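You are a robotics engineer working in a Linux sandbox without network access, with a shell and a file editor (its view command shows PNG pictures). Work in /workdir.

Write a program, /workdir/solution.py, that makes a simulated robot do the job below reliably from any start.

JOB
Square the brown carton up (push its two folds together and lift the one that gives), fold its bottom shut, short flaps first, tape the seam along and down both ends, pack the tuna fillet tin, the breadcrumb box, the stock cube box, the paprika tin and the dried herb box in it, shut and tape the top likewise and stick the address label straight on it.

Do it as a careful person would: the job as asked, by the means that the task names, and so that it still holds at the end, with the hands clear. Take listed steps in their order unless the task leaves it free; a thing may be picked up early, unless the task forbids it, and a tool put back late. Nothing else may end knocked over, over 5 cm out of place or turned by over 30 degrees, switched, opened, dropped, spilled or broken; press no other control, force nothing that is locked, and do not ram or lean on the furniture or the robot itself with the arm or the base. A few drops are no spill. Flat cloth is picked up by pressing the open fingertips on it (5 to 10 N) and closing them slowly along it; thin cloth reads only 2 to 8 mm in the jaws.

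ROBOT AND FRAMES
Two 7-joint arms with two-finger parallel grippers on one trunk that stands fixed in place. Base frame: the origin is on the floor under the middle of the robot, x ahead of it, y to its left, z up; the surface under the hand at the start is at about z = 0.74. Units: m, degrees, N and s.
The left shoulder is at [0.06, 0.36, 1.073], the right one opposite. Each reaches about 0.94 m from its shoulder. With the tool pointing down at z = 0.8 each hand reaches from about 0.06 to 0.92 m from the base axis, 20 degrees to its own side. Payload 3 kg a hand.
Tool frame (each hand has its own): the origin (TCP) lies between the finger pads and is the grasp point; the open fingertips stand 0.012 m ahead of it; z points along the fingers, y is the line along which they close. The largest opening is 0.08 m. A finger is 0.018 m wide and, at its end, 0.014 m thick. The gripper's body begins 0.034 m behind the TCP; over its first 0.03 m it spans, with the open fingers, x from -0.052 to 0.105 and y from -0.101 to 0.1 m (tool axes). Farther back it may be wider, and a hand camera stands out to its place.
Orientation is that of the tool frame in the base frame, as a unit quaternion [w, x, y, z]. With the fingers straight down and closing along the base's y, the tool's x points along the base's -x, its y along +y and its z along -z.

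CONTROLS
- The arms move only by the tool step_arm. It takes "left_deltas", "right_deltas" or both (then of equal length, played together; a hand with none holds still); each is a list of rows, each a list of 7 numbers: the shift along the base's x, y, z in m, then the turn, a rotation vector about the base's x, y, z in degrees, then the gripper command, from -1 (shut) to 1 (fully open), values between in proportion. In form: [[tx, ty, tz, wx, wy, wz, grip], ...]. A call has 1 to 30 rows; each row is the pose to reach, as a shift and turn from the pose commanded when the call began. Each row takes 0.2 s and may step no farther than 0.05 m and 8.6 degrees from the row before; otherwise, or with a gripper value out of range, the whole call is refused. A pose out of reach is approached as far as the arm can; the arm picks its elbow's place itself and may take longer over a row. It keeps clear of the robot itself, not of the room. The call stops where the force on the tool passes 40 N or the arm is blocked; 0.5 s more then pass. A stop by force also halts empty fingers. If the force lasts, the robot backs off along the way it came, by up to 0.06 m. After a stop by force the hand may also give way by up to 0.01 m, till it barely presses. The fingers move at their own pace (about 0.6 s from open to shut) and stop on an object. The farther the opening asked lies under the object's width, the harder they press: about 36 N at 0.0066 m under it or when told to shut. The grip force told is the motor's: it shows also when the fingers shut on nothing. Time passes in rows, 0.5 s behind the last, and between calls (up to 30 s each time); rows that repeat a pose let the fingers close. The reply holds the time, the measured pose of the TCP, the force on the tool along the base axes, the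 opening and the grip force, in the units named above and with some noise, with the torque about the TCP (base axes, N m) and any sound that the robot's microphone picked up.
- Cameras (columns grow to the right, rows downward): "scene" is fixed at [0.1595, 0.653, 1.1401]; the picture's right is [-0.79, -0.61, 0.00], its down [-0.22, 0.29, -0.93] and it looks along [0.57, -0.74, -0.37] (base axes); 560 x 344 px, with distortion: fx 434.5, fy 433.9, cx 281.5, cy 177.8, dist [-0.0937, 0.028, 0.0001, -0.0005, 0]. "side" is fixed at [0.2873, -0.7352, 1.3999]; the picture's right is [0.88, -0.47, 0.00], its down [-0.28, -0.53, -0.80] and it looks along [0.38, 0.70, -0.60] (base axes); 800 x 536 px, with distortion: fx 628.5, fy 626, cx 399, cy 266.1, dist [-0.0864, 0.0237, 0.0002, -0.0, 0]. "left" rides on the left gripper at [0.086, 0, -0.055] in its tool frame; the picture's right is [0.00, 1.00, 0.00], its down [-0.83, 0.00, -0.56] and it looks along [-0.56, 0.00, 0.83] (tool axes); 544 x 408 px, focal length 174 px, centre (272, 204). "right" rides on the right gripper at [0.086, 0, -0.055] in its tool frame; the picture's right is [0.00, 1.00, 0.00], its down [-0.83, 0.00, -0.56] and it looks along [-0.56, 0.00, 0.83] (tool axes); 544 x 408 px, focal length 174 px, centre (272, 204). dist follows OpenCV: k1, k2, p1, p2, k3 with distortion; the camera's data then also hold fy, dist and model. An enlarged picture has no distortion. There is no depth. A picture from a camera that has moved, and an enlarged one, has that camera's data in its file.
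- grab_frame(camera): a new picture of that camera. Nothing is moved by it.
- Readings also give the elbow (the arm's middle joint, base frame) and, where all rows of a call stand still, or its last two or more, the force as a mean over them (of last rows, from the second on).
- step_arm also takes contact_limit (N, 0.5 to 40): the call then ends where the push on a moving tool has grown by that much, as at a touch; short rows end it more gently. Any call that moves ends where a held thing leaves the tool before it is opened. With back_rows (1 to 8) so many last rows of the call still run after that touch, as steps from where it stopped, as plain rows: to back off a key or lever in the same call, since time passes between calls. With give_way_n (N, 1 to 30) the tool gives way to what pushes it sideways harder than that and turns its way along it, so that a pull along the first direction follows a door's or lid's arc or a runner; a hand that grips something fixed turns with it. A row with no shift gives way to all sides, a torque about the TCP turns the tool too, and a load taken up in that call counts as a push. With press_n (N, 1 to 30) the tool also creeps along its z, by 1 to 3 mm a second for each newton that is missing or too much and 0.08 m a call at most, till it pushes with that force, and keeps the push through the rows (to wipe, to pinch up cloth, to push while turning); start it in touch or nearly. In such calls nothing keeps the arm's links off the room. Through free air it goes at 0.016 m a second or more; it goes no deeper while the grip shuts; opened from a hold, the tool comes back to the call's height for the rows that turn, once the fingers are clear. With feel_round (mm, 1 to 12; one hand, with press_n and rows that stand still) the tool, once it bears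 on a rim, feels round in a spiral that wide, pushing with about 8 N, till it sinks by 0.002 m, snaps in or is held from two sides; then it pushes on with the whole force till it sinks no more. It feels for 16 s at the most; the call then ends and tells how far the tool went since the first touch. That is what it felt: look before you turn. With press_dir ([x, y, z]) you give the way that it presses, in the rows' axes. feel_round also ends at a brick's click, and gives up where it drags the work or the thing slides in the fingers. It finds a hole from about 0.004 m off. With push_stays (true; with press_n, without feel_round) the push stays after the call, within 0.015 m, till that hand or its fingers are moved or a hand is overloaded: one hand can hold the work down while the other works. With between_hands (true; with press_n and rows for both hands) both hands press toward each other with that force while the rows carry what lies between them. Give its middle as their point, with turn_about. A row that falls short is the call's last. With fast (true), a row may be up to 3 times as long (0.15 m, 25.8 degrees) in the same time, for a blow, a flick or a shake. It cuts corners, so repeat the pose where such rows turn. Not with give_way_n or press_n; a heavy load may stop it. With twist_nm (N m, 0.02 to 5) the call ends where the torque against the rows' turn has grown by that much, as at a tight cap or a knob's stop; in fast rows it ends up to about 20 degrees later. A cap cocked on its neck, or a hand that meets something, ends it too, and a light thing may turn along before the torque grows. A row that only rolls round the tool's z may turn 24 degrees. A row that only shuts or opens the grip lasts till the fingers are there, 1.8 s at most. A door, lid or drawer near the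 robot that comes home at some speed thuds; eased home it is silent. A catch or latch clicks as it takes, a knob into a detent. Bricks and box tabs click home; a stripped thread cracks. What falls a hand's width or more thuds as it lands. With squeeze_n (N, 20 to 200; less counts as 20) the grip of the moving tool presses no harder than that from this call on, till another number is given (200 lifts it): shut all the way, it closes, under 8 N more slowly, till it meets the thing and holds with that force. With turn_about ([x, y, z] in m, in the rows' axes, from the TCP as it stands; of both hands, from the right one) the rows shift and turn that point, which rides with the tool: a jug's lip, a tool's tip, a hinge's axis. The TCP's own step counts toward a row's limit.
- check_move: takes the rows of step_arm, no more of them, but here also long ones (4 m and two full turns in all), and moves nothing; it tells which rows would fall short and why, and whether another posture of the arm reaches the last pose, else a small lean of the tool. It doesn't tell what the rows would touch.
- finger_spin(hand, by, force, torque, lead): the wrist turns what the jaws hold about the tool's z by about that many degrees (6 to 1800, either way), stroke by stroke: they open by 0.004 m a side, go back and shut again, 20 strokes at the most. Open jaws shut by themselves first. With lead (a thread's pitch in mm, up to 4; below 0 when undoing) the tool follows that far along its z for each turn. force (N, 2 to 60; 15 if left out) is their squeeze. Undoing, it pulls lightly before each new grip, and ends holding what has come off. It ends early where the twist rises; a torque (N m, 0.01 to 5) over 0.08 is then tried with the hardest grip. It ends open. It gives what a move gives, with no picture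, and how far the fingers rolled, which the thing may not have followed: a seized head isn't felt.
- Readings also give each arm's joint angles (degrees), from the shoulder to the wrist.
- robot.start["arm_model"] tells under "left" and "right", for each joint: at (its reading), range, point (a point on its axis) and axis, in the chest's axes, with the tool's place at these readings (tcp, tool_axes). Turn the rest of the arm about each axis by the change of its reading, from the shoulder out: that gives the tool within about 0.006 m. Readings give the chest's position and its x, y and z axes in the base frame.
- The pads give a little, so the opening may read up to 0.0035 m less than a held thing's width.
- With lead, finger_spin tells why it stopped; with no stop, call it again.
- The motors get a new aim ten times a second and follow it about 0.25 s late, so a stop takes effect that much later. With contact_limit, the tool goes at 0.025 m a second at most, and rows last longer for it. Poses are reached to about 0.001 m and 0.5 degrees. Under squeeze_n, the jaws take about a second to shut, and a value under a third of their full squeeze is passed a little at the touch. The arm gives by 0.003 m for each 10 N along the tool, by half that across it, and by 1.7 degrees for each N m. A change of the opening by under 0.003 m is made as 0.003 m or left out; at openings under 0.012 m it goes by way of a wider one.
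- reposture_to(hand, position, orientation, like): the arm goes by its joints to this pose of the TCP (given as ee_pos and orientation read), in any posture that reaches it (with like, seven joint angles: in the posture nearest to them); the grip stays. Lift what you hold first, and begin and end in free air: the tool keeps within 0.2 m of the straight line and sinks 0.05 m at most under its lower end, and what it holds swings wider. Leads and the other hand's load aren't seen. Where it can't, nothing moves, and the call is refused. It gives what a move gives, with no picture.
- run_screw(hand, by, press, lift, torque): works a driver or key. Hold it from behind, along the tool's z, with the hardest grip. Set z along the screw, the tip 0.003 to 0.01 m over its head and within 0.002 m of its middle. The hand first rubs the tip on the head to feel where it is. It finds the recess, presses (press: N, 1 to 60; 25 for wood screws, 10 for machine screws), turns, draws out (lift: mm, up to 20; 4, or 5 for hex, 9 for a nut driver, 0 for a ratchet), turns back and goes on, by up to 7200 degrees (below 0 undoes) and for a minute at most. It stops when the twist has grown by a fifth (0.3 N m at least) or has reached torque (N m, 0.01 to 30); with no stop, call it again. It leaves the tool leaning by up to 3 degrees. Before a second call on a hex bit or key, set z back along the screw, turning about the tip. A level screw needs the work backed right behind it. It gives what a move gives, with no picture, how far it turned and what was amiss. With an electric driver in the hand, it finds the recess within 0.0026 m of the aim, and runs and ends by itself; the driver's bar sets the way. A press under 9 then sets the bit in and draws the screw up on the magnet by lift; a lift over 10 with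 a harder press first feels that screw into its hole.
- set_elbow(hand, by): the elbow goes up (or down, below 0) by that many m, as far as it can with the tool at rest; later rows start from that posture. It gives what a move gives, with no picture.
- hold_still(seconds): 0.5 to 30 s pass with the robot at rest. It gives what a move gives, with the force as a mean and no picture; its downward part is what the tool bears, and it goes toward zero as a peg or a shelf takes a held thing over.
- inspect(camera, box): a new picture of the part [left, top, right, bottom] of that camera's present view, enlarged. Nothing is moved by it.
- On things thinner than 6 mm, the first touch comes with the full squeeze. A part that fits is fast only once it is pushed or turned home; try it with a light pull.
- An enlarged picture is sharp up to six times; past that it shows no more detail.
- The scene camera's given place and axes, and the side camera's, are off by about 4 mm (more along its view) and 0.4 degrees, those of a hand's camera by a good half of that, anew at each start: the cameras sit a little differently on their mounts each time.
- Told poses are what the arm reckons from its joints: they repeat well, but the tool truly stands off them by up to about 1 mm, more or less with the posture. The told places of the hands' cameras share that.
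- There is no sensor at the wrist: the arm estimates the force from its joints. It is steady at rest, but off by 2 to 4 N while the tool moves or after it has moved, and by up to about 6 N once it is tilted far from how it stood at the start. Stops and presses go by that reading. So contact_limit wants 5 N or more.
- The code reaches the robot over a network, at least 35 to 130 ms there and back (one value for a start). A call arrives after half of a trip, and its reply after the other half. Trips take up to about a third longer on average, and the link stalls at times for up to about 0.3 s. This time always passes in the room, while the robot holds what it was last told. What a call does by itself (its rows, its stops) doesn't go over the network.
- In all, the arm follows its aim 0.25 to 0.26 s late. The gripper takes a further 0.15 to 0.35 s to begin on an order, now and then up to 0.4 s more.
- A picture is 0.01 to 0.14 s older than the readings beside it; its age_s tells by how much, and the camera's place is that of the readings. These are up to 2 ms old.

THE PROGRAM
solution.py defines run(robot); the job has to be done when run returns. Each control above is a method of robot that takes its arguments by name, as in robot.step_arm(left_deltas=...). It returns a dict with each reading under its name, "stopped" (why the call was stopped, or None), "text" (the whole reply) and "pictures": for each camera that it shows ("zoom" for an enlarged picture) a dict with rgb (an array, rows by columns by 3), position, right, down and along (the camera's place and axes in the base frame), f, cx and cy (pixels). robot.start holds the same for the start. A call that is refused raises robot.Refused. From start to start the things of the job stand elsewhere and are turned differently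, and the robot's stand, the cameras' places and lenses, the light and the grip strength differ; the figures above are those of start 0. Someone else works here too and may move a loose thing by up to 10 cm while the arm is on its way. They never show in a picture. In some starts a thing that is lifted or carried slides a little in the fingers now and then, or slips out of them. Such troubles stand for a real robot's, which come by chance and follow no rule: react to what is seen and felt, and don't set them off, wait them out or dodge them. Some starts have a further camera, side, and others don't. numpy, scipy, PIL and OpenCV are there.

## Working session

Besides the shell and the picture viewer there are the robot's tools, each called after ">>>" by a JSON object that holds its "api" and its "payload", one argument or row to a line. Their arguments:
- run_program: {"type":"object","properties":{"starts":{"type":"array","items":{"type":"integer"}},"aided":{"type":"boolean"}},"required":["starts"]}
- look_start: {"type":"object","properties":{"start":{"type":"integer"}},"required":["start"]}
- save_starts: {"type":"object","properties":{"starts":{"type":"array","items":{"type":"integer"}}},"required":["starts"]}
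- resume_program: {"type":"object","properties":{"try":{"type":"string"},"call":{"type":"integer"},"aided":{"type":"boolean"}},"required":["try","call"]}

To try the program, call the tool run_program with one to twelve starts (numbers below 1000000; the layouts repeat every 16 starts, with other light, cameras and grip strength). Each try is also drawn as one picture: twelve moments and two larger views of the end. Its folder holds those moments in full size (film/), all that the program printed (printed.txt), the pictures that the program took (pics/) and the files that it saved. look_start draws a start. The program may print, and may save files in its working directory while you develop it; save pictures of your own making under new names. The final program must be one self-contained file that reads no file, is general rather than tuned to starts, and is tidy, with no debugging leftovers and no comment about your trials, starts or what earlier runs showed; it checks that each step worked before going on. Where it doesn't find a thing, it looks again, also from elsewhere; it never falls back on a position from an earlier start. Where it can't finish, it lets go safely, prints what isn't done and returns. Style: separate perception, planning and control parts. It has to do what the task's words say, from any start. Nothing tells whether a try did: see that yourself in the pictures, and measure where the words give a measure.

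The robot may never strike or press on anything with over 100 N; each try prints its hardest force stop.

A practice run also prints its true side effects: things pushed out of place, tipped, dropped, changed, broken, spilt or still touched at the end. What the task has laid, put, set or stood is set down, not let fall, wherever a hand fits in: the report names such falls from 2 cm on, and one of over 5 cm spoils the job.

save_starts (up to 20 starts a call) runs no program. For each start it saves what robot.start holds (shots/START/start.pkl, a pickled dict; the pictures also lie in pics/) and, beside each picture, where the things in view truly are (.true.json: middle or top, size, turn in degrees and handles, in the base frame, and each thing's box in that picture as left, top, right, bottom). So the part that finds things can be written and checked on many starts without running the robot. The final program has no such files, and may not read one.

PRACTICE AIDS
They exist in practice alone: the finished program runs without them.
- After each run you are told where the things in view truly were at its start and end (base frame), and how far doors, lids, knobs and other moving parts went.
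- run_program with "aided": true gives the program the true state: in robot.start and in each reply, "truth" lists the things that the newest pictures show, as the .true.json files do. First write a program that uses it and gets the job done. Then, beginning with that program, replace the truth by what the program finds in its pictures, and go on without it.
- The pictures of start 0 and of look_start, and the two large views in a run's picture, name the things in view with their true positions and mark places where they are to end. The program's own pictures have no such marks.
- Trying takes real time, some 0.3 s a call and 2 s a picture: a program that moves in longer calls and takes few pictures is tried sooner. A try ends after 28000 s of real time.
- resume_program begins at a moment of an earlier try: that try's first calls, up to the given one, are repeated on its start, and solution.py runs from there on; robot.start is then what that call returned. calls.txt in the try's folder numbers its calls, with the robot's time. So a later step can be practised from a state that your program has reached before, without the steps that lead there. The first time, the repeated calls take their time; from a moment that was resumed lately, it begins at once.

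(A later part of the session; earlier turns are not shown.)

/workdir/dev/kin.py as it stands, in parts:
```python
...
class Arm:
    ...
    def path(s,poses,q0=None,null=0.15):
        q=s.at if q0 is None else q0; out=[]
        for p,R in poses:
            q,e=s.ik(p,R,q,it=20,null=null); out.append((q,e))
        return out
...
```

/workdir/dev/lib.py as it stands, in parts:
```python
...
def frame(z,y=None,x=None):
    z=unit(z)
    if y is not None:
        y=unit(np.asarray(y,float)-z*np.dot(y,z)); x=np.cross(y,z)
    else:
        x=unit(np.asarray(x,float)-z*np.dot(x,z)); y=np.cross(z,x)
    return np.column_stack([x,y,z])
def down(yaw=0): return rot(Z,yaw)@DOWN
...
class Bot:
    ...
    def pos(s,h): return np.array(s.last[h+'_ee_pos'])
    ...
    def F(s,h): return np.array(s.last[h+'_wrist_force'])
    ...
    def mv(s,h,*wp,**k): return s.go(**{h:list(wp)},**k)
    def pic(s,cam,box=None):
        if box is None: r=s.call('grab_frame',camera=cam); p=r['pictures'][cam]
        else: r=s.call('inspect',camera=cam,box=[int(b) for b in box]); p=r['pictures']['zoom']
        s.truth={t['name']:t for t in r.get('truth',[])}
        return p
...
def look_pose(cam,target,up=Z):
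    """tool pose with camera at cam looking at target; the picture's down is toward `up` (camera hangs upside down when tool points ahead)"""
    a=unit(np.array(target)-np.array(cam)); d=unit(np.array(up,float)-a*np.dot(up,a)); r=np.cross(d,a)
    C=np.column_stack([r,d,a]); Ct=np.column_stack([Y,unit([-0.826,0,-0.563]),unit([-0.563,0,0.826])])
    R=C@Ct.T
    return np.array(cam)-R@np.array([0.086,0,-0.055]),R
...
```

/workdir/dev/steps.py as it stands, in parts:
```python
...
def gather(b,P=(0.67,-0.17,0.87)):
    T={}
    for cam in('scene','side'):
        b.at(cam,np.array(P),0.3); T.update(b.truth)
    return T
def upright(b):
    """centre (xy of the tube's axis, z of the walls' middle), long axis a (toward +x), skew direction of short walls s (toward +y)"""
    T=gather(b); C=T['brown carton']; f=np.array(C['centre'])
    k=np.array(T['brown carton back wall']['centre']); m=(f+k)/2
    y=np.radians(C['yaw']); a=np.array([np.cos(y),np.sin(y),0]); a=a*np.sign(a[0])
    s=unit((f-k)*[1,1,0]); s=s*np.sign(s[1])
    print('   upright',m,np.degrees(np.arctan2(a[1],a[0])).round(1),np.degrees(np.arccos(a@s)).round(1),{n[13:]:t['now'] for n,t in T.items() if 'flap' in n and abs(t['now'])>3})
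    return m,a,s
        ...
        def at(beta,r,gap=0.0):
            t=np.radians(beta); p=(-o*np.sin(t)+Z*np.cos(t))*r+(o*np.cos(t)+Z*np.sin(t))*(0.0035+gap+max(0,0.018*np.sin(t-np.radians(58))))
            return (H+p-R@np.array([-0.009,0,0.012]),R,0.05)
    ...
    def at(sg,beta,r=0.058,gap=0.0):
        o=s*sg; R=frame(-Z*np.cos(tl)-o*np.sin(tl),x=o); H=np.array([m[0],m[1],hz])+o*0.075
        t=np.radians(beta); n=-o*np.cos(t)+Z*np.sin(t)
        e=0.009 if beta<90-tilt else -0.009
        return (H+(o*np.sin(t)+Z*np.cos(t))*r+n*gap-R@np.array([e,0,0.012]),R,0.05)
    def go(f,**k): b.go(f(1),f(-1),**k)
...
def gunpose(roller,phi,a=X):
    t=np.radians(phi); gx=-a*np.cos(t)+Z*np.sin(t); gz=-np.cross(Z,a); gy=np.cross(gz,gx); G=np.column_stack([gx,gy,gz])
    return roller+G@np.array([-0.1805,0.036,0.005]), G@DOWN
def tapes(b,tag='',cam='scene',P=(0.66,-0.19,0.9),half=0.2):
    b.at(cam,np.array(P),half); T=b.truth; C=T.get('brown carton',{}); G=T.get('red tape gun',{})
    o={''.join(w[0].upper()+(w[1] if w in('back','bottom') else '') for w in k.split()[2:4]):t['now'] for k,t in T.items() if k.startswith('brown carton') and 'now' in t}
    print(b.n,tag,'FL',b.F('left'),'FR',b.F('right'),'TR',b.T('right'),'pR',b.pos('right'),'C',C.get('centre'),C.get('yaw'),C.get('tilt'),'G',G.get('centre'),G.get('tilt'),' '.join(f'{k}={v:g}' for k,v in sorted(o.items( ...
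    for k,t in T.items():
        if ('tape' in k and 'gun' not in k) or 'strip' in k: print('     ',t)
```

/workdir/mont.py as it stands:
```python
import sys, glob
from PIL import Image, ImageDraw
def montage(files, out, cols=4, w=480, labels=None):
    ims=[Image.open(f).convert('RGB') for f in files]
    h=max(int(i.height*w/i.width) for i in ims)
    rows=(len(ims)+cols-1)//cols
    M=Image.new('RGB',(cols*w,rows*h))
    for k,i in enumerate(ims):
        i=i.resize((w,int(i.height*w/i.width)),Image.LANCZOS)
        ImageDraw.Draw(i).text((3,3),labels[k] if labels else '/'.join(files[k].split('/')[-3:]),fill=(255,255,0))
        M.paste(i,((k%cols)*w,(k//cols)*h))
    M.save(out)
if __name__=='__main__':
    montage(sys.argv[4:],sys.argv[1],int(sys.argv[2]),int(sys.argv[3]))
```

>>> {"api": "resume_program", "payload": {
  "try": "029_start0",
  "call": 93,
  "aided": true
}}

```text
start 0: the program ran to its end; ended at 182 s after 30 calls; force stops 0; side effects: rk carton back bottom is still touched; rk carton front bottom is still touched; rk gun is still touched; picture: runs/030_start0/film.png
truly, at the start (base frame, m): brown carton middle [0.739, -0.123, 0.744], turned -105.0 degrees; tuna fillet tin middle [0.571, 0.208, 0.753], turned 135.0 degrees; brown carton inside top [0.701, -0.113, 0.82], turned -105.0 degrees; breadcrumb box middle [0.733, 0.211, 0.756], turned 93.0 degrees; stock cube box middle [0.557, 0.097, 0.752], turned -92.0 degrees; paprika tin middle [0.637, 0.083, 0.755], turned -93.0 degrees; dried herb box middle [0.75, 0.07, 0.753], turned -89.0 degrees; address label middle [0.843, 0.168, 0.815], turned -107.0 degrees; brown carton back bottom flap middle [0.621, -0.247, 0.753], turned to 0.0 degrees (shut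 90.0, open 0.0); brown carton right bottom flap middle [0.616, -0.282, 0.746], turned to -0.0 degrees (shut 90.0, open 0.0); brown carton front bottom flap middle [0.658, -0.102, 0.744], turned to 0.0 degrees (shut 90.0, open 0.0); slim hot pepper tuna can middle [0.605, 0.363, 0.768], turned -65.0 degrees; brown carton left bottom flap middle [0.671, -0.069, 0.75], turned to 0.0 degrees (shut 90.0, open 0.0); brown carton back wall middle [0.702, -0.268, 0.753], turned to 178.0 degrees (shut 90.0, open 0.0); brown carton right wall middle [0.693, -0.302, 0.746], turned to 2.0 degrees (shut 90.0, open 0.0); slim sweet corn tuna can middle [0.605, 0.445, 0.768], turned -125.0 degrees
truly, at the end (base frame, m): brown carton middle [0.658, -0.135, 0.867], turned 180.0 degrees; tuna fillet tin middle [0.571, 0.208, 0.753], turned 135.0 degrees; brown carton inside top [0.656, -0.212, 0.906], turned 180.0 degrees; breadcrumb box middle [0.733, 0.211, 0.756], turned 93.0 degrees; stock cube box middle [0.557, 0.097, 0.752], turned -92.0 degrees; paprika tin middle [0.637, 0.083, 0.755], turned -93.0 degrees; dried herb box middle [0.75, 0.07, 0.753], turned -89.0 degrees; address label middle [0.843, 0.168, 0.815], turned -107.0 degrees; brown carton right bottom flap middle [0.583, -0.211, 0.906], turned to 89.5 degrees (shut 90.0, open 0.0); red tape gun middle [0.77, -0.199, 1.074], turned -2.0 degrees; brown carton right wall middle [0.546, -0.211, 0.863], turned to 90.1 degrees (shut 90.0, open 0.0); brown carton front bottom flap middle [0.656, -0.173, 0.917], turned to 82.5 degrees (shut 90.0, open 0.0); brown carton back bottom flap middle [0.656, -0.251, 0.914], turned to 87.1 degrees (shut 90.0, open 0.0); brown carton back wall middle [0.658, -0.289, 0.867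], turned to 89.9 degrees (shut 90.0, open 0.0); brown carton right top flap middle [0.549, -0.211, 0.783], turned to 0.0 degrees (shut 90.0, open 0.0); brown carton left bottom flap middle [0.73, -0.212, 0.911], turned to 89.5 degrees (shut 90.0, open 0.0)
truly, parts that move: brown carton back bottom flap turns from 90 (shut) to 0 (open) degrees: 0 at the start, 0 to 87.1 on the way, 87.1 at the end; brown carton right bottom flap turns from 90 (shut) to 0 (open) degrees: -0 at the start, -0 to 89.6 on the way, 89.5 at the end; brown carton front bottom flap turns from 90 (shut) to 0 (open) degrees: 0 at the start, 0 to 82.5 on the way, 82.5 at the end; brown carton left bottom flap turns from 90 (shut) to 0 (open) degrees: 0 at the start, 0 to 89.5 on the way, 89.5 at the end; brown carton back wall turns from 90 (shut) to 0 (open) degrees: 178 at the start, 89.9 to 178 on the way, 89.9 at the end; brown carton right wall turns from 90 (shut) to 0 (open) degrees: 2 at the start, 2 to 90.1 on the way, 90.1 at the end; brown carton left wall turns from 90 (shut) to 0 (open) degrees: 87.6 at the start, 87.6 to 87.6 on the way, 87.6 at the end; brown carton back top flap turns from 90 (shut) to 0 (open) degrees: 0.5 at the start, 0.5 to 0.5 on the way, 0.5 at the end
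, -0.369, 1.046] 90 BaBo=84.9 BaW=92.5 FBo=78.2 LBo=89.4 RBo=89.6 RW=87.5  []
9 behind FL [-0.7  0.1  9.1] FR [-1.8  1.6 -6.3] TR [ 0.19  0.07 -0.38] pR [ 0.8199 -0.1915  1.0505] C [0.662, -0.13, 0.863] -178.0 90 G [0.841, -0.196, 1.014] 90 BaBo=85.8 BaW=92.5 FBo=80.2 LBo=89.4 RBo=89.6 RW=87.5  []
11 0.004 FL [-0.6 -0.2  9.2] FR [ 0.   1.6 -5.2] TR [ 0.16  0.04 -0.15] pR [ 0.8115 -0.1916  1.0499] C [0.662, -0.13, 0.863] -178.0 90 G [0.833, -0.196, 1.013] 90 BaBo=85.8 BaW=92.5 FBo=80.2 LBo=89.4 RBo=89.6 RW=87.5  []
13 0.0 FL [-0.6 -0.2  9.2] FR [ 0.5  1.8 -4.3] TR [ 0.05  0.   -0.09] pR [ 0.8083 -0.1916  1.0503] C [0.662, -0.13, 0.863] -178.0 90 G [0.829, -0.196, 1.013] 90 BaBo=85.8 BaW=92.5 FBo=80.2 LBo=89.4 RBo=89.6 RW=87.5  []
15 -0.002 FL [-0.6 -0.2  9.3] FR [-0.3  0.8 -3.8] TR [-0.07  0.03 -0.12] pR [ 0.8062 -0.1922  1.0504] C [0.662, -0.13, 0.863] -178.0 90 G [0.827, -0.196, 1.014] 90 BaBo=85.8 BaW=92.5 FBo=80.2 LBo=89.4 RBo=89.6 RW=87.5  []
17 -0.004 FL [-0.6 -0.1  9.2] FR [ 0.7  0.5 -4.6] TR [ 0.07 -0.1  -0.15] pR [ 0.8042 -0.1915  1.0502] C [0.662, -0.13, 0.863] -178.0 90 G [0.825, -0.196, 1.014] 90 BaBo=85.8 BaW=92.5 FBo=80.2 LBo=89.4 RBo=89.6 RW=87.5  []
19 up1 FL [-0.6 -0.2  9.3] FR [ 0.7  3.1 -6.2] TR [ 0.15 -0.04 -0.11] pR [ 0.8041 -0.1915  1.0756] C [0.662, -0.13, 0.863] -178.0 90 G [0.825, -0.196, 1.039] 90 BaBo=85.8 BaW=92.5 FBo=80.2 LBo=89.4 RBo=89.6 RW=87.5  []
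21 up2 FL [-0.7 -0.2  9.2] FR [ 0.1  2.6 -7.1] TR [ 0.28  0.06 -0.28] pR [ 0.8041 -0.1914  1.0953] C [0.662, -0.13, 0.863] -178.0 90 G [0.825, -0.196, 1.058] 90 BaBo=85.8 BaW=92.5 FBo=80.2 LBo=89.4 RBo=89.6 RW=87.5  []
23 edge FL [-2.3  0.1  9.8] FR [ 3.8  2.9 -6.3] TR [ 0.25 -0.53 -0.23] pR [ 0.7967 -0.1925  1.1046] C [0.662, -0.13, 0.864] -178.0 90 G [0.818, -0.197, 1.068] 90 BaBo=85.9 BaW=92.5 FBo=80.4 LBo=89.5 RBo=89.6 RW=87.5  []
25 top1 FL [-5.3  0.2  9.5] FR [ 6.9  0.7 -4.8] TR [ 0.05 -1.12 -0.22] pR [ 0.7677 -0.1933  1.1056] C [0.659, -0.134, 0.866] -180.0 90 G [0.794, -0.198, 1.071] 89 BaBo=86.8 BaW=90.1 FBo=82.1 LBo=89.5 RBo=89.5 RW=89.9  []
27 top2 FL [-6.1  1.2  9.4] FR [ 9.3  1.3 -4.4] TR [ 0.03 -1.39 -0.11] pR [ 0.7382 -0.1941  1.1063] C [0.658, -0.135, 0.867] 180.0 90 G [0.77, -0.199, 1.074] 89 BaBo=87.1 BaW=89.9 FBo=82.5 LBo=89.5 RBo=89.5 RW=90.1  []
28 side FL [-6.1  1.2  9.4] FR [ 9.3  1.3 -4.4] TR [ 0.03 -1.39 -0.11] pR [ 0.7382 -0.1941  1.1063] C [0.658, -0.135, 0.867] 180.0 90 G [0.77, -0.199, 1.074] 89 BaBo=87.1 BaW=89.9 FBo=82.5 LBo=89.5 RBo=89.5 RW=90.1  []
```

```bash
cd /workdir; cut -c1-330 runs/030_start0/printed.txt | head -8; ls runs/030_start0/pics/*.png; python mont.py v/a.png 3 600 $(ls runs/030_start0/pics/*.png | tail -9)
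```

```text
   upright [ 0.662 -0.19   0.863] 1.0 88.3 {'back bottom flap': 40.8, 'left bottom flap': 88.6, 'front bottom flap': 47.3, 'right bottom flap': 88.4}
5 near FL [0.1 1.1 8.8] FR [-0.2  2.2 -4.1] TR [-0.05 -0.02 -0.16] pR [ 0.7399 -0.3647  1.0828] C [0.662, -0.131, 0.863] -178.0 90 G [0.761, -0.369, 1.046] 90 BaBo=81.1 BaW=92.5 FBo=69.8 LBo=89.2 RBo=89.5 RW=87.5  []
7 held FL [-1.1  0.3 11.6] FR [-0.5  2.  -4.2] TR [-0.05  0.   -0.22] pR [ 0.7398 -0.3648  1.0829] C [0.662, -0.131, 0.863] -178.0 90 G [0.761, -0.369, 1.046] 90 BaBo=84.9 BaW=92.5 FBo=78.2 LBo=89.4 RBo=89.6 RW=87.5  []
9 behind FL [-0.7  0.1  9.1] FR [-1.8  1.6 -6.3] TR [ 0.19  0.07 -0.38] pR [ 0.8199 -0.1915  1.0505] C [0.662, -0.13, 0.863] -178.0 90 G [0.841, -0.196, 1.014] 90 BaBo=85.8 BaW=92.5 FBo=80.2 LBo=89.4 RBo=89.6 RW=87.5  []
11 0.004 FL [-0.6 -0.2  9.2] FR [ 0.   1.6 -5.2] TR [ 0.16  0.04 -0.15] pR [ 0.8115 -0.1916  1.0499] C [0.662, -0.13, 0.863] -178.0 90 G [0.833, -0.196, 1.013] 90 BaBo=85.8 BaW=92.5 FBo=80.2 LBo=89.4 RBo=89.6 RW=87.5  []
13 0.0 FL [-0.6 -0.2  9.2] FR [ 0.5  1.8 -4.3] TR [ 0.05  0.   -0.09] pR [ 0.8083 -0.1916  1.0503] C [0.662, -0.13, 0.863] -178.0 90 G [0.829, -0.196, 1.013] 90 BaBo=85.8 BaW=92.5 FBo=80.2 LBo=89.4 RBo=89.6 RW=87.5  []
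15 -0.002 FL [-0.6 -0.2  9.3] FR [-0.3  0.8 -3.8] TR [-0.07  0.03 -0.12] pR [ 0.8062 -0.1922  1.0504] C [0.662, -0.13, 0.863] -178.0 90 G [0.827, -0.196, 1.014] 90 BaBo=85.8 BaW=92.5 FBo=80.2 LBo=89.4 RBo=89.6 RW=87.5  []
17 -0.004 FL [-0.6 -0.1  9.2] FR [ 0.7  0.5 -4.6] TR [ 0.07 -0.1  -0.15] pR [ 0.8042 -0.1915  1.0502] C [0.662, -0.13, 0.863] -178.0 90 G [0.825, -0.196, 1.014] 90 BaBo=85.8 BaW=92.5 FBo=80.2 LBo=89.4 RBo=89.6 RW=87.5  []
runs/030_start0/pics/121_right.png
runs/030_start0/pics/122_zoom.png
runs/030_start0/pics/123_zoom.png
runs/030_start0/pics/127_zoom.png
runs/030_start0/pics/129_zoom.png
runs/030_start0/pics/131_zoom.png
runs/030_start0/pics/133_zoom.png
runs/030_start0/pics/135_zoom.png
runs/030_start0/pics/138_zoom.png
runs/030_start0/pics/140_zoom.png
runs/030_start0/pics/142_zoom.png
runs/030_start0/pics/144_zoom.png
runs/030_start0/pics/146_zoom.png
runs/030_start0/pics/149_zoom.png
runs/030_start0/pics/151_zoom.png
runs/030_start0/pics/152_zoom.png
runs/030_start0/pics/153_left.png
runs/030_start0/pics/154_right.png
```

View /workdir/v/a.png

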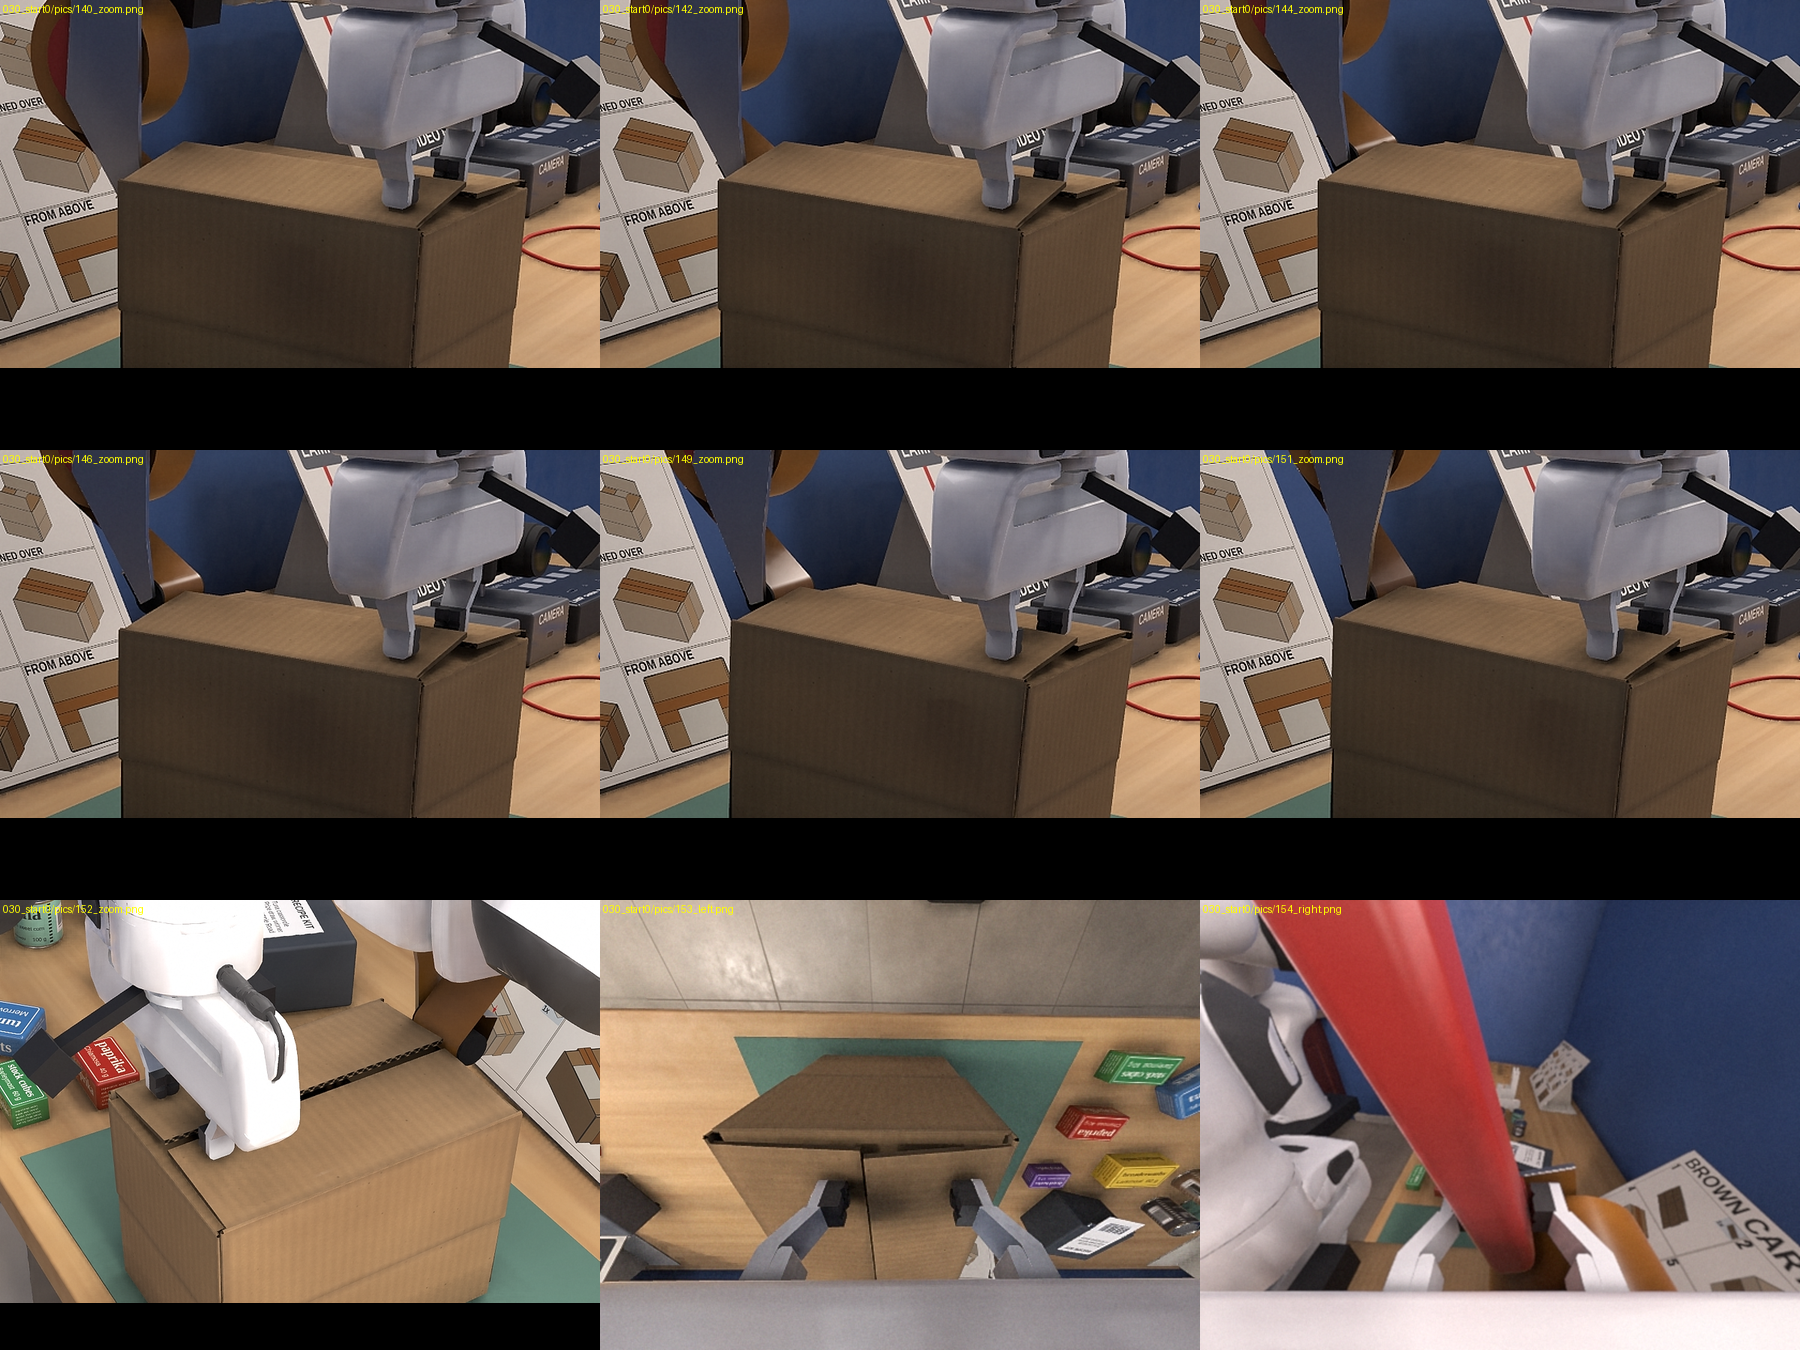

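```bash
cd /workdir
cat > solution.py <<'EOF'
import sys; sys.path.insert(0,'/workdir/dev')
from steps import *
def run(robot):
    b=Bot(robot); b.verbose=False
    def log(t): tapes(b,t,P=(0.72,-0.19,0.9),half=0.12); print('      open',b.last['right_opening'])
    m,a,s=upright(b); top=m[2]+0.049; c=np.array([m[0],m[1],top]); yaw=np.degrees(np.arctan2(a[1],a[0]))
    P=c-a*0.085+Z*0.012
    b.mv('left',(P+Z*0.11,down(yaw),0.034),(P+Z*0.065,)); b.mv('left',(P+Z*0.03,),v=0.008); log('near')
    b.mv('left',(P+Z*0.025,None,0.02),hold=3)
    b.mv('left',(P-Z*0.006,),v=0.005,hold=2); log('held')
    m,a,s=upright(b); c=np.array([m[0],m[1],top])
    far=c+a*(0.1118+0.012); s=np.cross(Z,a)
    g=lambda p,phi=-95:gunpose(p,phi,a)
    b.mv('right',g(far+a*0.012-s*0.15+Z*0.03),g(far+a*0.012+Z*0.03),g(far+a*0.012-Z*0.045),hold=1); log('behind')
    for d in (-0.002,-0.005,-0.008):
        b.mv('right',g(far+a*d-Z*0.045),v=0.003,hold=2); log(d)
    b.mv('right',g(far+a*d-Z*0.02),v=0.005,hold=2); log('up1')
    b.mv('right',g(far+a*d),v=0.005,hold=2); log('up2')
    e=c+a*0.1118
    b.mv('right',*[g(e+0.012*(a*np.cos(t)+Z*np.sin(t))-a*0.006) for t in np.radians([20,45,70,90])],v=0.004,hold=2); log('edge')
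    b.mv('right',g(e-a*0.03+Z*0.009),v=0.005,hold=2); log('top1')
    b.mv('right',g(e-a*0.06+Z*0.009),v=0.005,hold=2); log('top2')
    tapes(b,'side','side',P=(0.74,-0.19,0.9),half=0.1); b.pic('right')
EOF
```

```text
(no output)
```

>>> {"api": "resume_program", "payload": {
  "try": "029_start0",
  "call": 93,
  "aided": true
}}

```text
start 0: the program ran to its end; ended at 193 s after 31 calls; force stops 0; side effects: rk carton front bottom is still touched; rk gun is still touched; rk carton back bottom is still touched; picture: runs/031_start0/film.png
truly, at the start (base frame, m): brown carton middle [0.739, -0.123, 0.744], turned -105.0 degrees; tuna fillet tin middle [0.571, 0.208, 0.753], turned 135.0 degrees; brown carton inside top [0.701, -0.113, 0.82], turned -105.0 degrees; breadcrumb box middle [0.733, 0.211, 0.756], turned 93.0 degrees; stock cube box middle [0.557, 0.097, 0.752], turned -92.0 degrees; paprika tin middle [0.637, 0.083, 0.755], turned -93.0 degrees; dried herb box middle [0.75, 0.07, 0.753], turned -89.0 degrees; address label middle [0.843, 0.168, 0.815], turned -107.0 degrees; brown carton back bottom flap middle [0.621, -0.247, 0.753], turned to 0.0 degrees (shut 90.0, open 0.0); brown carton right bottom flap middle [0.616, -0.282, 0.746], turned to -0.0 degrees (shut 90.0, open 0.0); brown carton front bottom flap middle [0.658, -0.102, 0.744], turned to 0.0 degrees (shut 90.0, open 0.0); slim hot pepper tuna can middle [0.605, 0.363, 0.768], turned -65.0 degrees; brown carton left bottom flap middle [0.671, -0.069, 0.75], turned to 0.0 degrees (shut 90.0, open 0.0); brown carton back wall middle [0.702, -0.268, 0.753], turned to 178.0 degrees (shut 90.0, open 0.0); brown carton right wall middle [0.693, -0.302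, 0.746], turned to 2.0 degrees (shut 90.0, open 0.0); slim sweet corn tuna can middle [0.605, 0.445, 0.768], turned -125.0 degrees
truly, at the end (base frame, m): brown carton middle [0.652, -0.134, 0.863], turned -179.0 degrees; tuna fillet tin middle [0.571, 0.208, 0.753], turned 135.0 degrees; brown carton inside top [0.653, -0.211, 0.903], turned -179.0 degrees; breadcrumb box middle [0.733, 0.211, 0.756], turned 93.0 degrees; stock cube box middle [0.557, 0.097, 0.752], turned -92.0 degrees; paprika tin middle [0.637, 0.083, 0.755], turned -93.0 degrees; dried herb box middle [0.75, 0.07, 0.753], turned -89.0 degrees; address label middle [0.843, 0.168, 0.815], turned -107.0 degrees; brown carton right bottom flap middle [0.583, -0.21, 0.905], turned to 89.8 degrees (shut 90.0, open 0.0); red tape gun middle [0.756, -0.203, 1.068], turned 21.0 degrees; brown carton right wall middle [0.545, -0.213, 0.863], turned to 92.4 degrees (shut 90.0, open 0.0); brown carton front bottom flap middle [0.653, -0.172, 0.909], turned to 90.1 degrees (shut 90.0, open 0.0); brown carton back bottom flap middle [0.661, -0.257, 0.933], turned to 51.5 degrees (shut 90.0, open 0.0); brown carton back wall middle [0.661, -0.287, 0.863], turned to 87.6 degrees (shut 90.0, open 0.0); brown carton right top flap middle [0.545, -0.212, 0.783], turned to 0.0 degrees (shut 90.0, open 0.0); brown carton left bottom flap middle [0.73, -0.211, 0.905], turned to 89.8 degrees (shut 90.0, open 0.0)
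truly, parts that move: brown carton back bottom flap turns from 90 (shut) to 0 (open) degrees: 0 at the start, 0 to 63.9 on the way, 51.5 at the end; brown carton right bottom flap turns from 90 (shut) to 0 (open) degrees: -0 at the start, -0 to 89.8 on the way, 89.8 at the end; brown carton front bottom flap turns from 90 (shut) to 0 (open) degrees: 0 at the start, 0 to 90.1 on the way, 90.1 at the end; brown carton left bottom flap turns from 90 (shut) to 0 (open) degrees: 0 at the start, 0 to 89.8 on the way, 89.8 at the end; brown carton back wall turns from 90 (shut) to 0 (open) degrees: 178 at the start, 87.6 to 178 on the way, 87.6 at the end; brown carton right wall turns from 90 (shut) to 0 (open) degrees: 2 at the start, 2 to 92.4 on the way, 92.4 at the end; brown carton back top flap turns from 90 (shut) to 0 (open) degrees: 0.5 at the start, 0.5 to 0.5 on the way, 0.5 at the end; brown carton left wall turns from 90 (shut) to 0 (open) degrees: 87.6 at the start, 87.6 to 87.6 on the way, 87.6 at the end
t of reach, approached as far as the arm can: row 3 (row 3: the arm is stretched; short by 0.008 m and 0.0 degrees)'] [[-18.1, 72.6, 9.2, 23.5, 79.2, 108.0, 78.8]]
12 behind FL [-3.2 -1.  16.1] FR [-1.7  0.2 -4. ] TR [-0.08  0.02 -0.24] pR [ 0.8227 -0.346   1.1222] C [0.661, -0.125, 0.863] -176.0 90 G [0.844, -0.349, 1.086] 90 BaBo=44 BaW=92.5 FBo=82.9 LBo=89.5 RBo=88.9 RW=87.5 short []
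      open 0.022
15 -0.002 FL [-3.2 -0.5 16.5] FR [ 0.4  0.8 -4. ] TR [-0.05 -0.23 -0.3 ] pR [ 0.8047 -0.1974  1.0503] C [0.662, -0.125, 0.863] -176.0 90 G [0.826, -0.201, 1.014] 90 BaBo=44.1 BaW=92.5 FBo=83 LBo=89.5 RBo=88.9 RW=87.5  []
      open 0.022
17 -0.005 FL [-3.5 -0.5 16.5] FR [ 3.8  1.  -4.6] TR [ 0.05 -0.6  -0.21] pR [ 0.8026 -0.1976  1.0509] C [0.662, -0.125, 0.863] -176.0 90 G [0.824, -0.201, 1.015] 90 BaBo=44.1 BaW=92.5 FBo=83 LBo=89.5 RBo=89 RW=87.5  []
      open 0.022
19 -0.008 FL [-3.6 -0.4 16.6] FR [ 6.   1.2 -3.8] TR [ 0.07 -0.92 -0.14] pR [ 0.7999 -0.1983  1.0511] C [0.662, -0.125, 0.863] -176.0 90 G [0.822, -0.201, 1.015] 90 BaBo=44.1 BaW=92.5 FBo=83 LBo=89.5 RBo=89 RW=87.5  []
      open 0.022
21 up1 FL [-3.7 -0.5 16.5] FR [ 3.7  2.7 -6.1] TR [ 0.08 -0.8  -0.48] pR [ 0.8004 -0.1986  1.0755] C [0.662, -0.125, 0.863] -176.0 90 G [0.822, -0.202, 1.039] 90 BaBo=44.1 BaW=92.5 FBo=83 LBo=89.5 RBo=89 RW=87.5  []
      open 0.022
23 up2 FL [-3.2 -0.7 16.3] FR [ 3.2  1.6 -3.3] TR [ 0.17 -0.29 -0.12] pR [ 0.7994 -0.1981  1.0956] C [0.662, -0.125, 0.863] -176.0 90 G [0.821, -0.201, 1.059] 90 BaBo=44.1 BaW=92.5 FBo=83 LBo=89.5 RBo=89 RW=87.5  []
      open 0.022
25 edge FL [-3.2 -0.7 14.5] FR [ 4.1  2.9 -2.1] TR [ 0.14 -0.5  -0.16] pR [ 0.7894 -0.1982  1.1083] C [0.657, -0.126, 0.863] -177.0 90 G [0.811, -0.201, 1.072] 90 BaBo=44.7 BaW=90.5 FBo=84.8 LBo=89.4 RBo=89.3 RW=89.5  []
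      open 0.022
27 top1 FL [-1.5  0.9  7.5] FR [ 3.4  3.6 -3.3] TR [ 0.37 -0.23  0.  ] pR [ 0.7655 -0.1996  1.105 ] C [0.651, -0.13, 0.863] -177.0 90 G [0.787, -0.202, 1.068] 91 BaBo=51.1 BaW=88.1 FBo=90 LBo=89.7 RBo=89.7 RW=91.9  []
      open 0.022
29 top2 FL [-2.4 -0.6  7.1] FR [ 2.9  4.4 -2. ] TR [0.38 0.03 0.14] pR [ 0.7351 -0.2007  1.1048] C [0.652, -0.134, 0.863] -179.0 90 G [0.756, -0.203, 1.068] 91 BaBo=51.5 BaW=87.6 FBo=90.1 LBo=89.8 RBo=89.8 RW=92.4  []
      open 0.022
30 side FL [-2.4 -0.6  7.1] FR [ 2.9  4.4 -2. ] TR [0.38 0.03 0.14] pR [ 0.7351 -0.2007  1.1048] C [0.652, -0.134, 0.863] -179.0 90 G [0.756, -0.203, 1.068] 91 BaBo=51.5 BaW=87.6 FBo=90.1 RBo=89.8 RW=92.4  []
```

```bash
cd /workdir; cut -c1-330 runs/031_start0/printed.txt | head -8; python mont.py v/a.png 3 600 $(ls runs/031_start0/pics/*.png | tail -9)
```

```text
   upright [ 0.662 -0.19   0.863] 1.0 88.3 {'back bottom flap': 40.8, 'front bottom flap': 47.3, 'right bottom flap': 88.4}
5 near FL [-2.   2.5  6.7] FR [-0.1  1.4 -4.6] TR [ 0.   -0.01 -0.24] pR [ 0.7398 -0.3651  1.0826] C [0.664, -0.128, 0.868] -179.0 92 G [0.761, -0.37, 1.046] 90 BaBo=63.9 BaW=92.5 FBo=53.4 FT=1.4 RBo=89 RW=87.5  []
      open 0.022
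8 held FL [-2.2  0.  16.2] FR [-0.1  1.2 -4.9] TR [ 0.05  0.01 -0.23] pR [ 0.7396 -0.365   1.0828] C [0.661, -0.125, 0.863] -176.0 90 G [0.76, -0.37, 1.046] 90 BaBo=43.9 BaW=92.5 FBo=82.6 LBo=89.5 RBo=88.9 RW=87.5  []
      open 0.022
   upright [ 0.663 -0.202  0.863] 4.0 87.5 {'right bottom flap': 88.9, 'front bottom flap': 82.6, 'back bottom flap': 43.9, 'left bottom flap': 89.5, 'front top flap': 6.8}
   SHORT 11 ['right hand out of reach, approached as far as the arm can: row 3 (row 3: the arm is stretched; short by 0.008 m and 0.0 degrees)'] [[-18.1, 72.6, 9.2, 23.5, 79.2, 108.0, 78.8]]
12 behind FL [-3.2 -1.  16.1] FR [-1.7  0.2 -4. ] TR [-0.08  0.02 -0.24] pR [ 0.8227 -0.346   1.1222] C [0.661, -0.125, 0.863] -176.0 90 G [0.844, -0.349, 1.086] 90 BaBo=44 BaW=92.5 FBo=82.9 LBo=89.5 RBo=88.9 RW=87.5 short []
```

View /workdir/v/a.png

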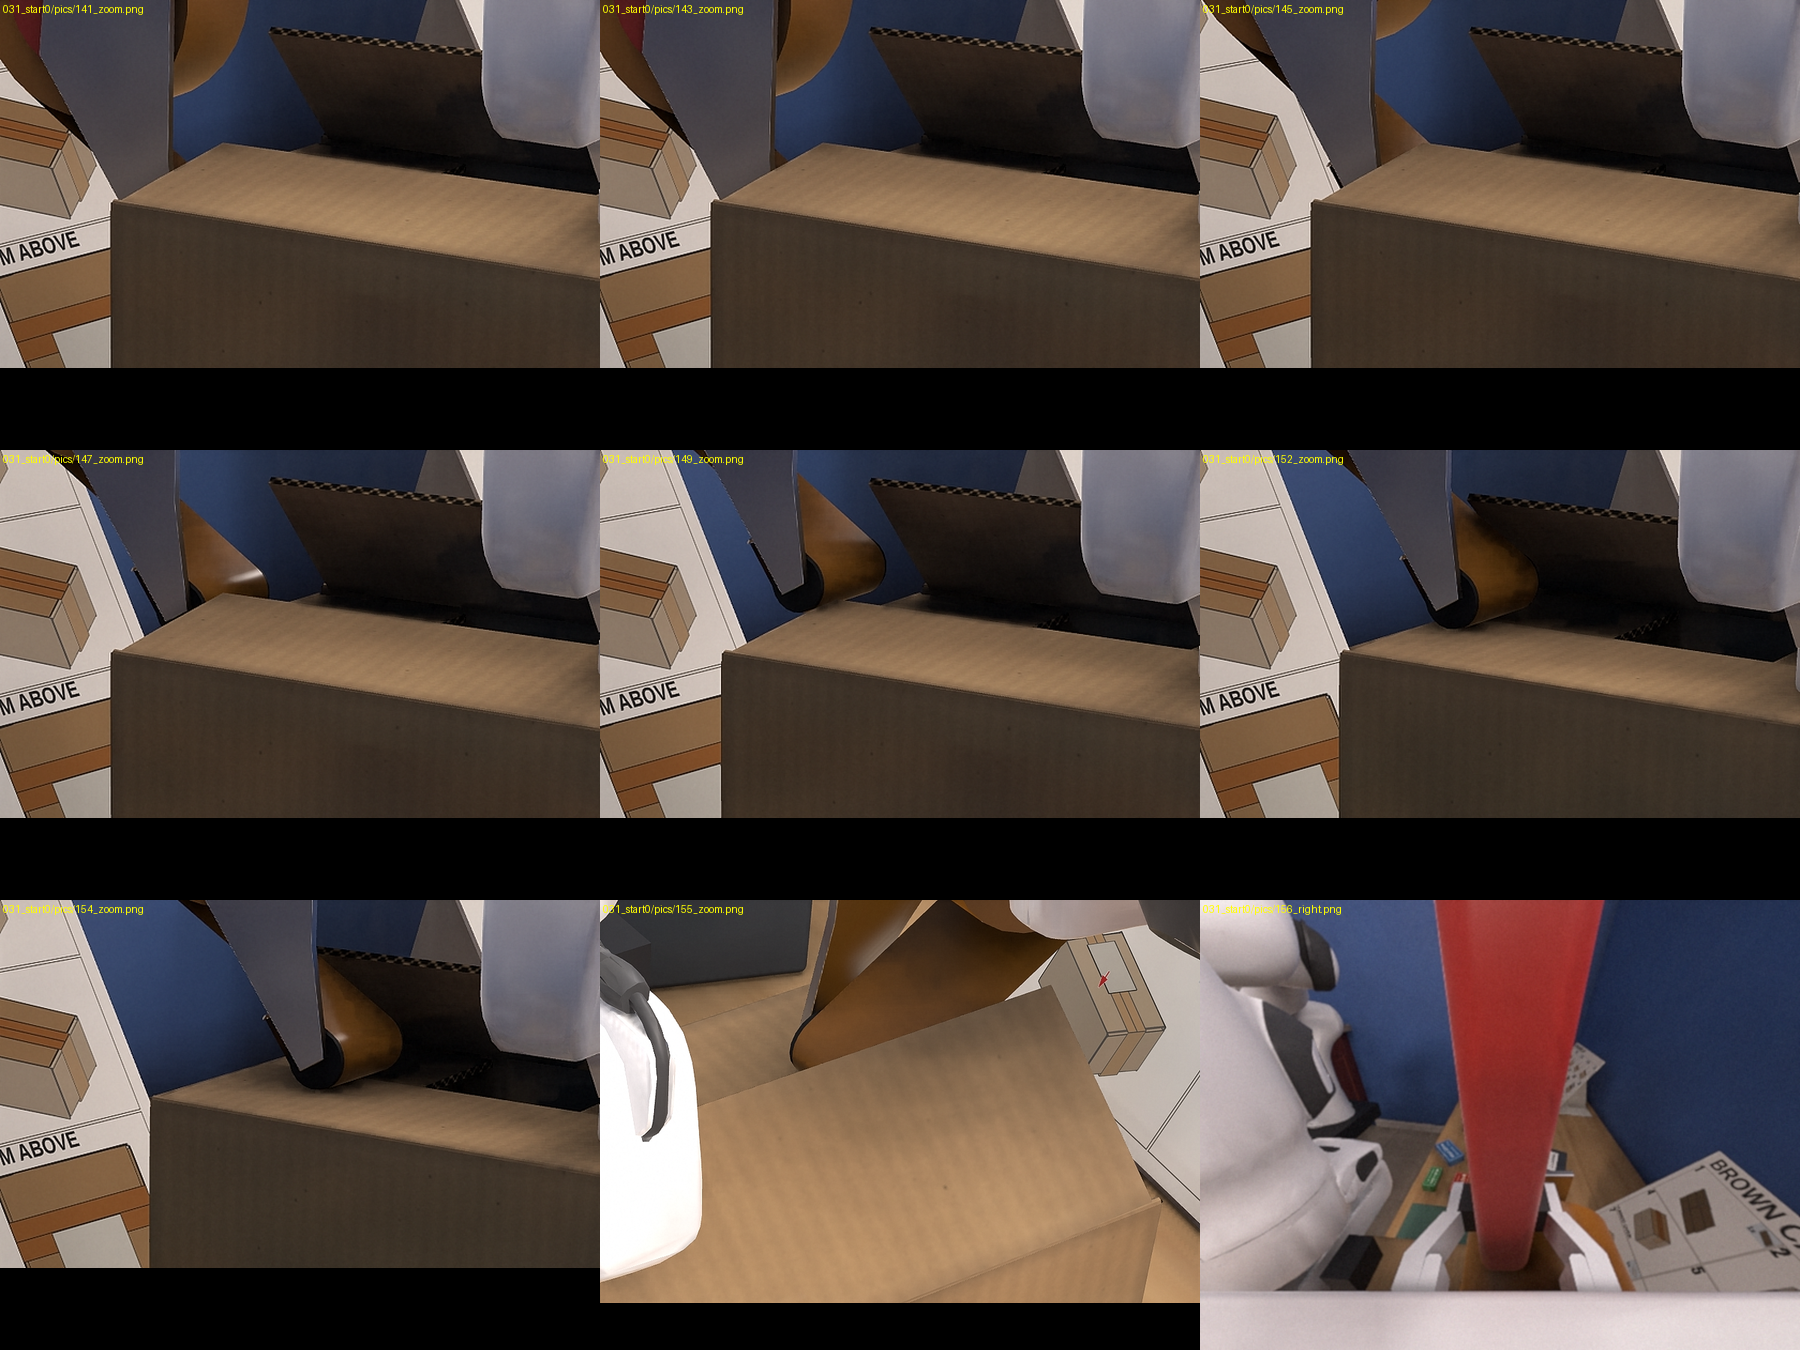

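```bash
cd /workdir; cat > solution.py <<'EOF'
import sys; sys.path.insert(0,'/workdir/dev')
from steps import *
def run(robot):
    b=Bot(robot); b.verbose=False
    g=np.array([0.70,-0.551,0.766])
    T=gather(b,(0.68,-0.2,0.75)); print(T['brown carton'],T['brown carton back wall'])
    b.go((np.array([0.6,0.15,1.0]),down(0),0.08),(g+Z*0.22,down(0),0.05))
    b.mv('right',(g+Z*0.04,)); b.mv('right',(g,),v=0.01,hold=1)
    b.mv('right',(None,None,0.0),hold=5)
    b.mv('right',(g+Z*0.25,))
    b.mv('right',gunpose(np.array([0.74,-0.25,0.80]),-95),hold=2)
    p,R=look_pose((0.68,0.0,0.88),(0.70,-0.25,0.77))
    print(p,R)
    b.mv('left',(np.array([0.68,-0.05,0.86]),frame(-Z*0.9-Y*0.43,x=Y),0.08))
    b.at('left',(0.72,-0.25,0.78),0.1); b.at('scene',(0.72,-0.25,0.78),0.1); b.at('side',(0.72,-0.25,0.78),0.1)
EOF
```

```text
(no output)
```

>>> {"api": "resume_program", "payload": {
  "try": "015_start0",
  "call": 6,
  "aided": true
}}

```text
start 0: the program ran to its end; ended at 26 s after 12 calls; force stops 0; side effects: rk gun is still touched; picture: runs/032_start0/film.png
truly, at the start (base frame, m): brown carton middle [0.739, -0.123, 0.744], turned -105.0 degrees; tuna fillet tin middle [0.571, 0.208, 0.753], turned 135.0 degrees; brown carton inside top [0.701, -0.113, 0.82], turned -105.0 degrees; breadcrumb box middle [0.733, 0.211, 0.756], turned 93.0 degrees; stock cube box middle [0.557, 0.097, 0.752], turned -92.0 degrees; paprika tin middle [0.637, 0.083, 0.755], turned -93.0 degrees; dried herb box middle [0.75, 0.07, 0.753], turned -89.0 degrees; address label middle [0.843, 0.168, 0.815], turned -107.0 degrees; brown carton back bottom flap middle [0.621, -0.247, 0.753], turned to 0.0 degrees (shut 90.0, open 0.0); brown carton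 right bottom flap middle [0.616, -0.282, 0.746], turned to -0.0 degrees (shut 90.0, open 0.0); brown carton front bottom flap middle [0.658, -0.102, 0.744], turned to 0.0 degrees (shut 90.0, open 0.0); slim hot pepper tuna can middle [0.605, 0.363, 0.768], turned -65.0 degrees; brown carton left bottom flap middle [0.671, -0.069, 0.75], turned to 0.0 degrees (shut 90.0, open 0.0); brown carton back wall middle [0.702, -0.268, 0.753], turned to 178.0 degrees (shut 90.0, open 0.0); brown carton right wall middle [0.693, -0.302, 0.746], turned to 2.0 degrees (shut 90.0, open 0.0); slim sweet corn tuna can middle [0.605, 0.445, 0.768], turned -125.0 degrees
truly, at the end (base frame, m): brown carton middle [0.632, -0.128, 0.744], turned -91.0 degrees; tuna fillet tin middle [0.571, 0.208, 0.753], turned 135.0 degrees; brown carton inside top [0.593, -0.128, 0.82], turned -91.0 degrees; breadcrumb box middle [0.733, 0.211, 0.756], turned 93.0 degrees; stock cube box middle [0.557, 0.097, 0.752], turned -92.0 degrees; paprika tin middle [0.637, 0.083, 0.755], turned -93.0 degrees; dried herb box middle [0.75, 0.07, 0.753], turned -89.0 degrees; address label middle [0.843, 0.168, 0.815], turned -107.0 degrees; red tape gun middle [0.781, -0.259, 0.947], turned -1.0 degrees; brown carton left top flap middle [0.713, -0.094, 0.75], turned to 0.0 degrees (shut 90.0, open 0.0); brown carton left wall middle [0.633, -0.093, 0.75], turned to 2.0 degrees (shut 90.0, open 0.0); brown carton front top flap middle [0.716, -0.129, 0.744], turned to 0.0 degrees (shut 90.0, open 0.0); brown carton left bottom flap middle [0.553, -0.092, 0.75], turned to 0.0 degrees (shut 90.0, open 0.0); brown carton front bottom flap middle [0.549, -0.127, 0.744], turned to 0.1 degrees (shut 90.0, open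 0.0); brown carton back top flap middle [0.715, -0.279, 0.753], turned to 0.0 degrees (shut 90.0, open 0.0); brown carton right top flap middle [0.71, -0.314, 0.746], turned to -0.0 degrees (shut 90.0, open 0.0)
truly, parts that move: brown carton back bottom flap turns from 90 (shut) to 0 (open) degrees: 0 at the start, 0 to 0 on the way, 0 at the end; brown carton right bottom flap turns from 90 (shut) to 0 (open) degrees: -0 at the start, -0 to -0 on the way, -0 at the end; brown carton front bottom flap turns from 90 (shut) to 0 (open) degrees: 0 at the start, 0 to 0.1 on the way, 0.1 at the end; brown carton left bottom flap turns from 90 (shut) to 0 (open) degrees: 0 at the start, 0 to 0 on the way, 0 at the end; brown carton back wall turns from 90 (shut) to 0 (open) degrees: 178 at the start, 178 to 178 on the way, 178 at the end; brown carton right wall turns from 90 (shut) to 0 (open) degrees: 2 at the start, 2 to 2 on the way, 2 at the end; brown carton left wall turns from 90 (shut) to 0 (open) degrees: 2 at the start, 2 to 2 on the way, 2 at the end; brown carton back top flap turns from 90 (shut) to 0 (open) degrees: 0 at the start, 0 to 0 on the way, 0 at the end
{'name': 'brown carton', 'centre': [0.632, -0.128, 0.744], 'size': [0.22, 0.091, 0.004], 'yaw': -91.0, 'tilt': 0, 'foot_top_z': [0.742, 0.745]} {'name': 'brown carton back wall', 'centre': [0.631, -0.278, 0.753], 'moves': 'turns', 'axis': [-1.0, 0.01, 0.0], 'pivot': [0.63, -0.388, 0.751], 'now': 178.0, 'shut_open': [90.0, 0.0]}
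[ 0.6881 -0.1018  0.879 ] [[-0.0676  0.9968  0.0423]
 [ 0.845   0.0797 -0.5288]
 [-0.5305  0.     -0.8477]]
```

```bash
cd /workdir; cat runs/032_start0/calls.txt | tail -8 | cut -c1-150; cat > solution.py <<'EOF'
import sys; sys.path.insert(0,'/workdir/dev')
from steps import *
def run(robot):
    b=Bot(robot); b.verbose=False
    R=frame(-Z*0.9-Y*0.43,x=Y)
    b.mv('left',(np.array([0.60,-0.06,0.78]),R,0.08)); b.mv('left',(np.array([0.60,-0.06,0.762]),),v=0.004,hold=2)
    def log(t):
        b.at('scene',(0.67,-0.25,0.77),0.1); G=b.truth.get('red tape gun',{})
        print(t,'FL',b.F('left'),'FR',b.F('right'),b.T('right'),b.pos('right'),G.get('centre'),b.last['right_opening'],[k for k in b.truth if 'tape' in k],b.last['stopped'],[l for l in b.last['text'].split('\n') if 'sound' in l.lower() or 'hear' in l.lower()])
    g=lambda x,z,phi=-95:gunpose(np.array([x,-0.25,0.768+z]),phi)
    b.mv('right',g(0.73,0.005),hold=2); log('above')
    for z in(-0.002,-0.005):
        b.mv('right',g(0.73,z),v=0.002,hold=3); log(z)
    b.mv('right',g(0.70,z),v=0.005,hold=2); log('moved')
    z=-0.008
    b.mv('right',g(0.70,z),v=0.002,hold=3); log(z)
    b.mv('right',g(0.67,z),v=0.005,hold=2); log('moved')
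    b.mv('right',g(0.67,-0.003,-75),w=3,hold=2); log('-75')
    b.mv('right',g(0.64,-0.003,-75),v=0.005,hold=2); log('moved')
    b.mv('right',g(0.64,-0.002,-55),w=3,hold=2); log('-55')
    b.mv('right',g(0.61,-0.002,-55),v=0.005,hold=2); log('moved')
    b.mv('right',g(0.61,0.03,-55),v=0.005,hold=2); log('lift')
    b.at('left',(0.67,-0.25,0.77),0.1); print(b.last['text'])
EOF
```

```text
11 14.7 s step_arm
12 16.9 s step_arm
13 18.9 s step_arm
14 23.0 s step_arm
15 26.2 s step_arm
16 26.3 s inspect
17 26.3 s inspect
18 26.4 s inspect
```

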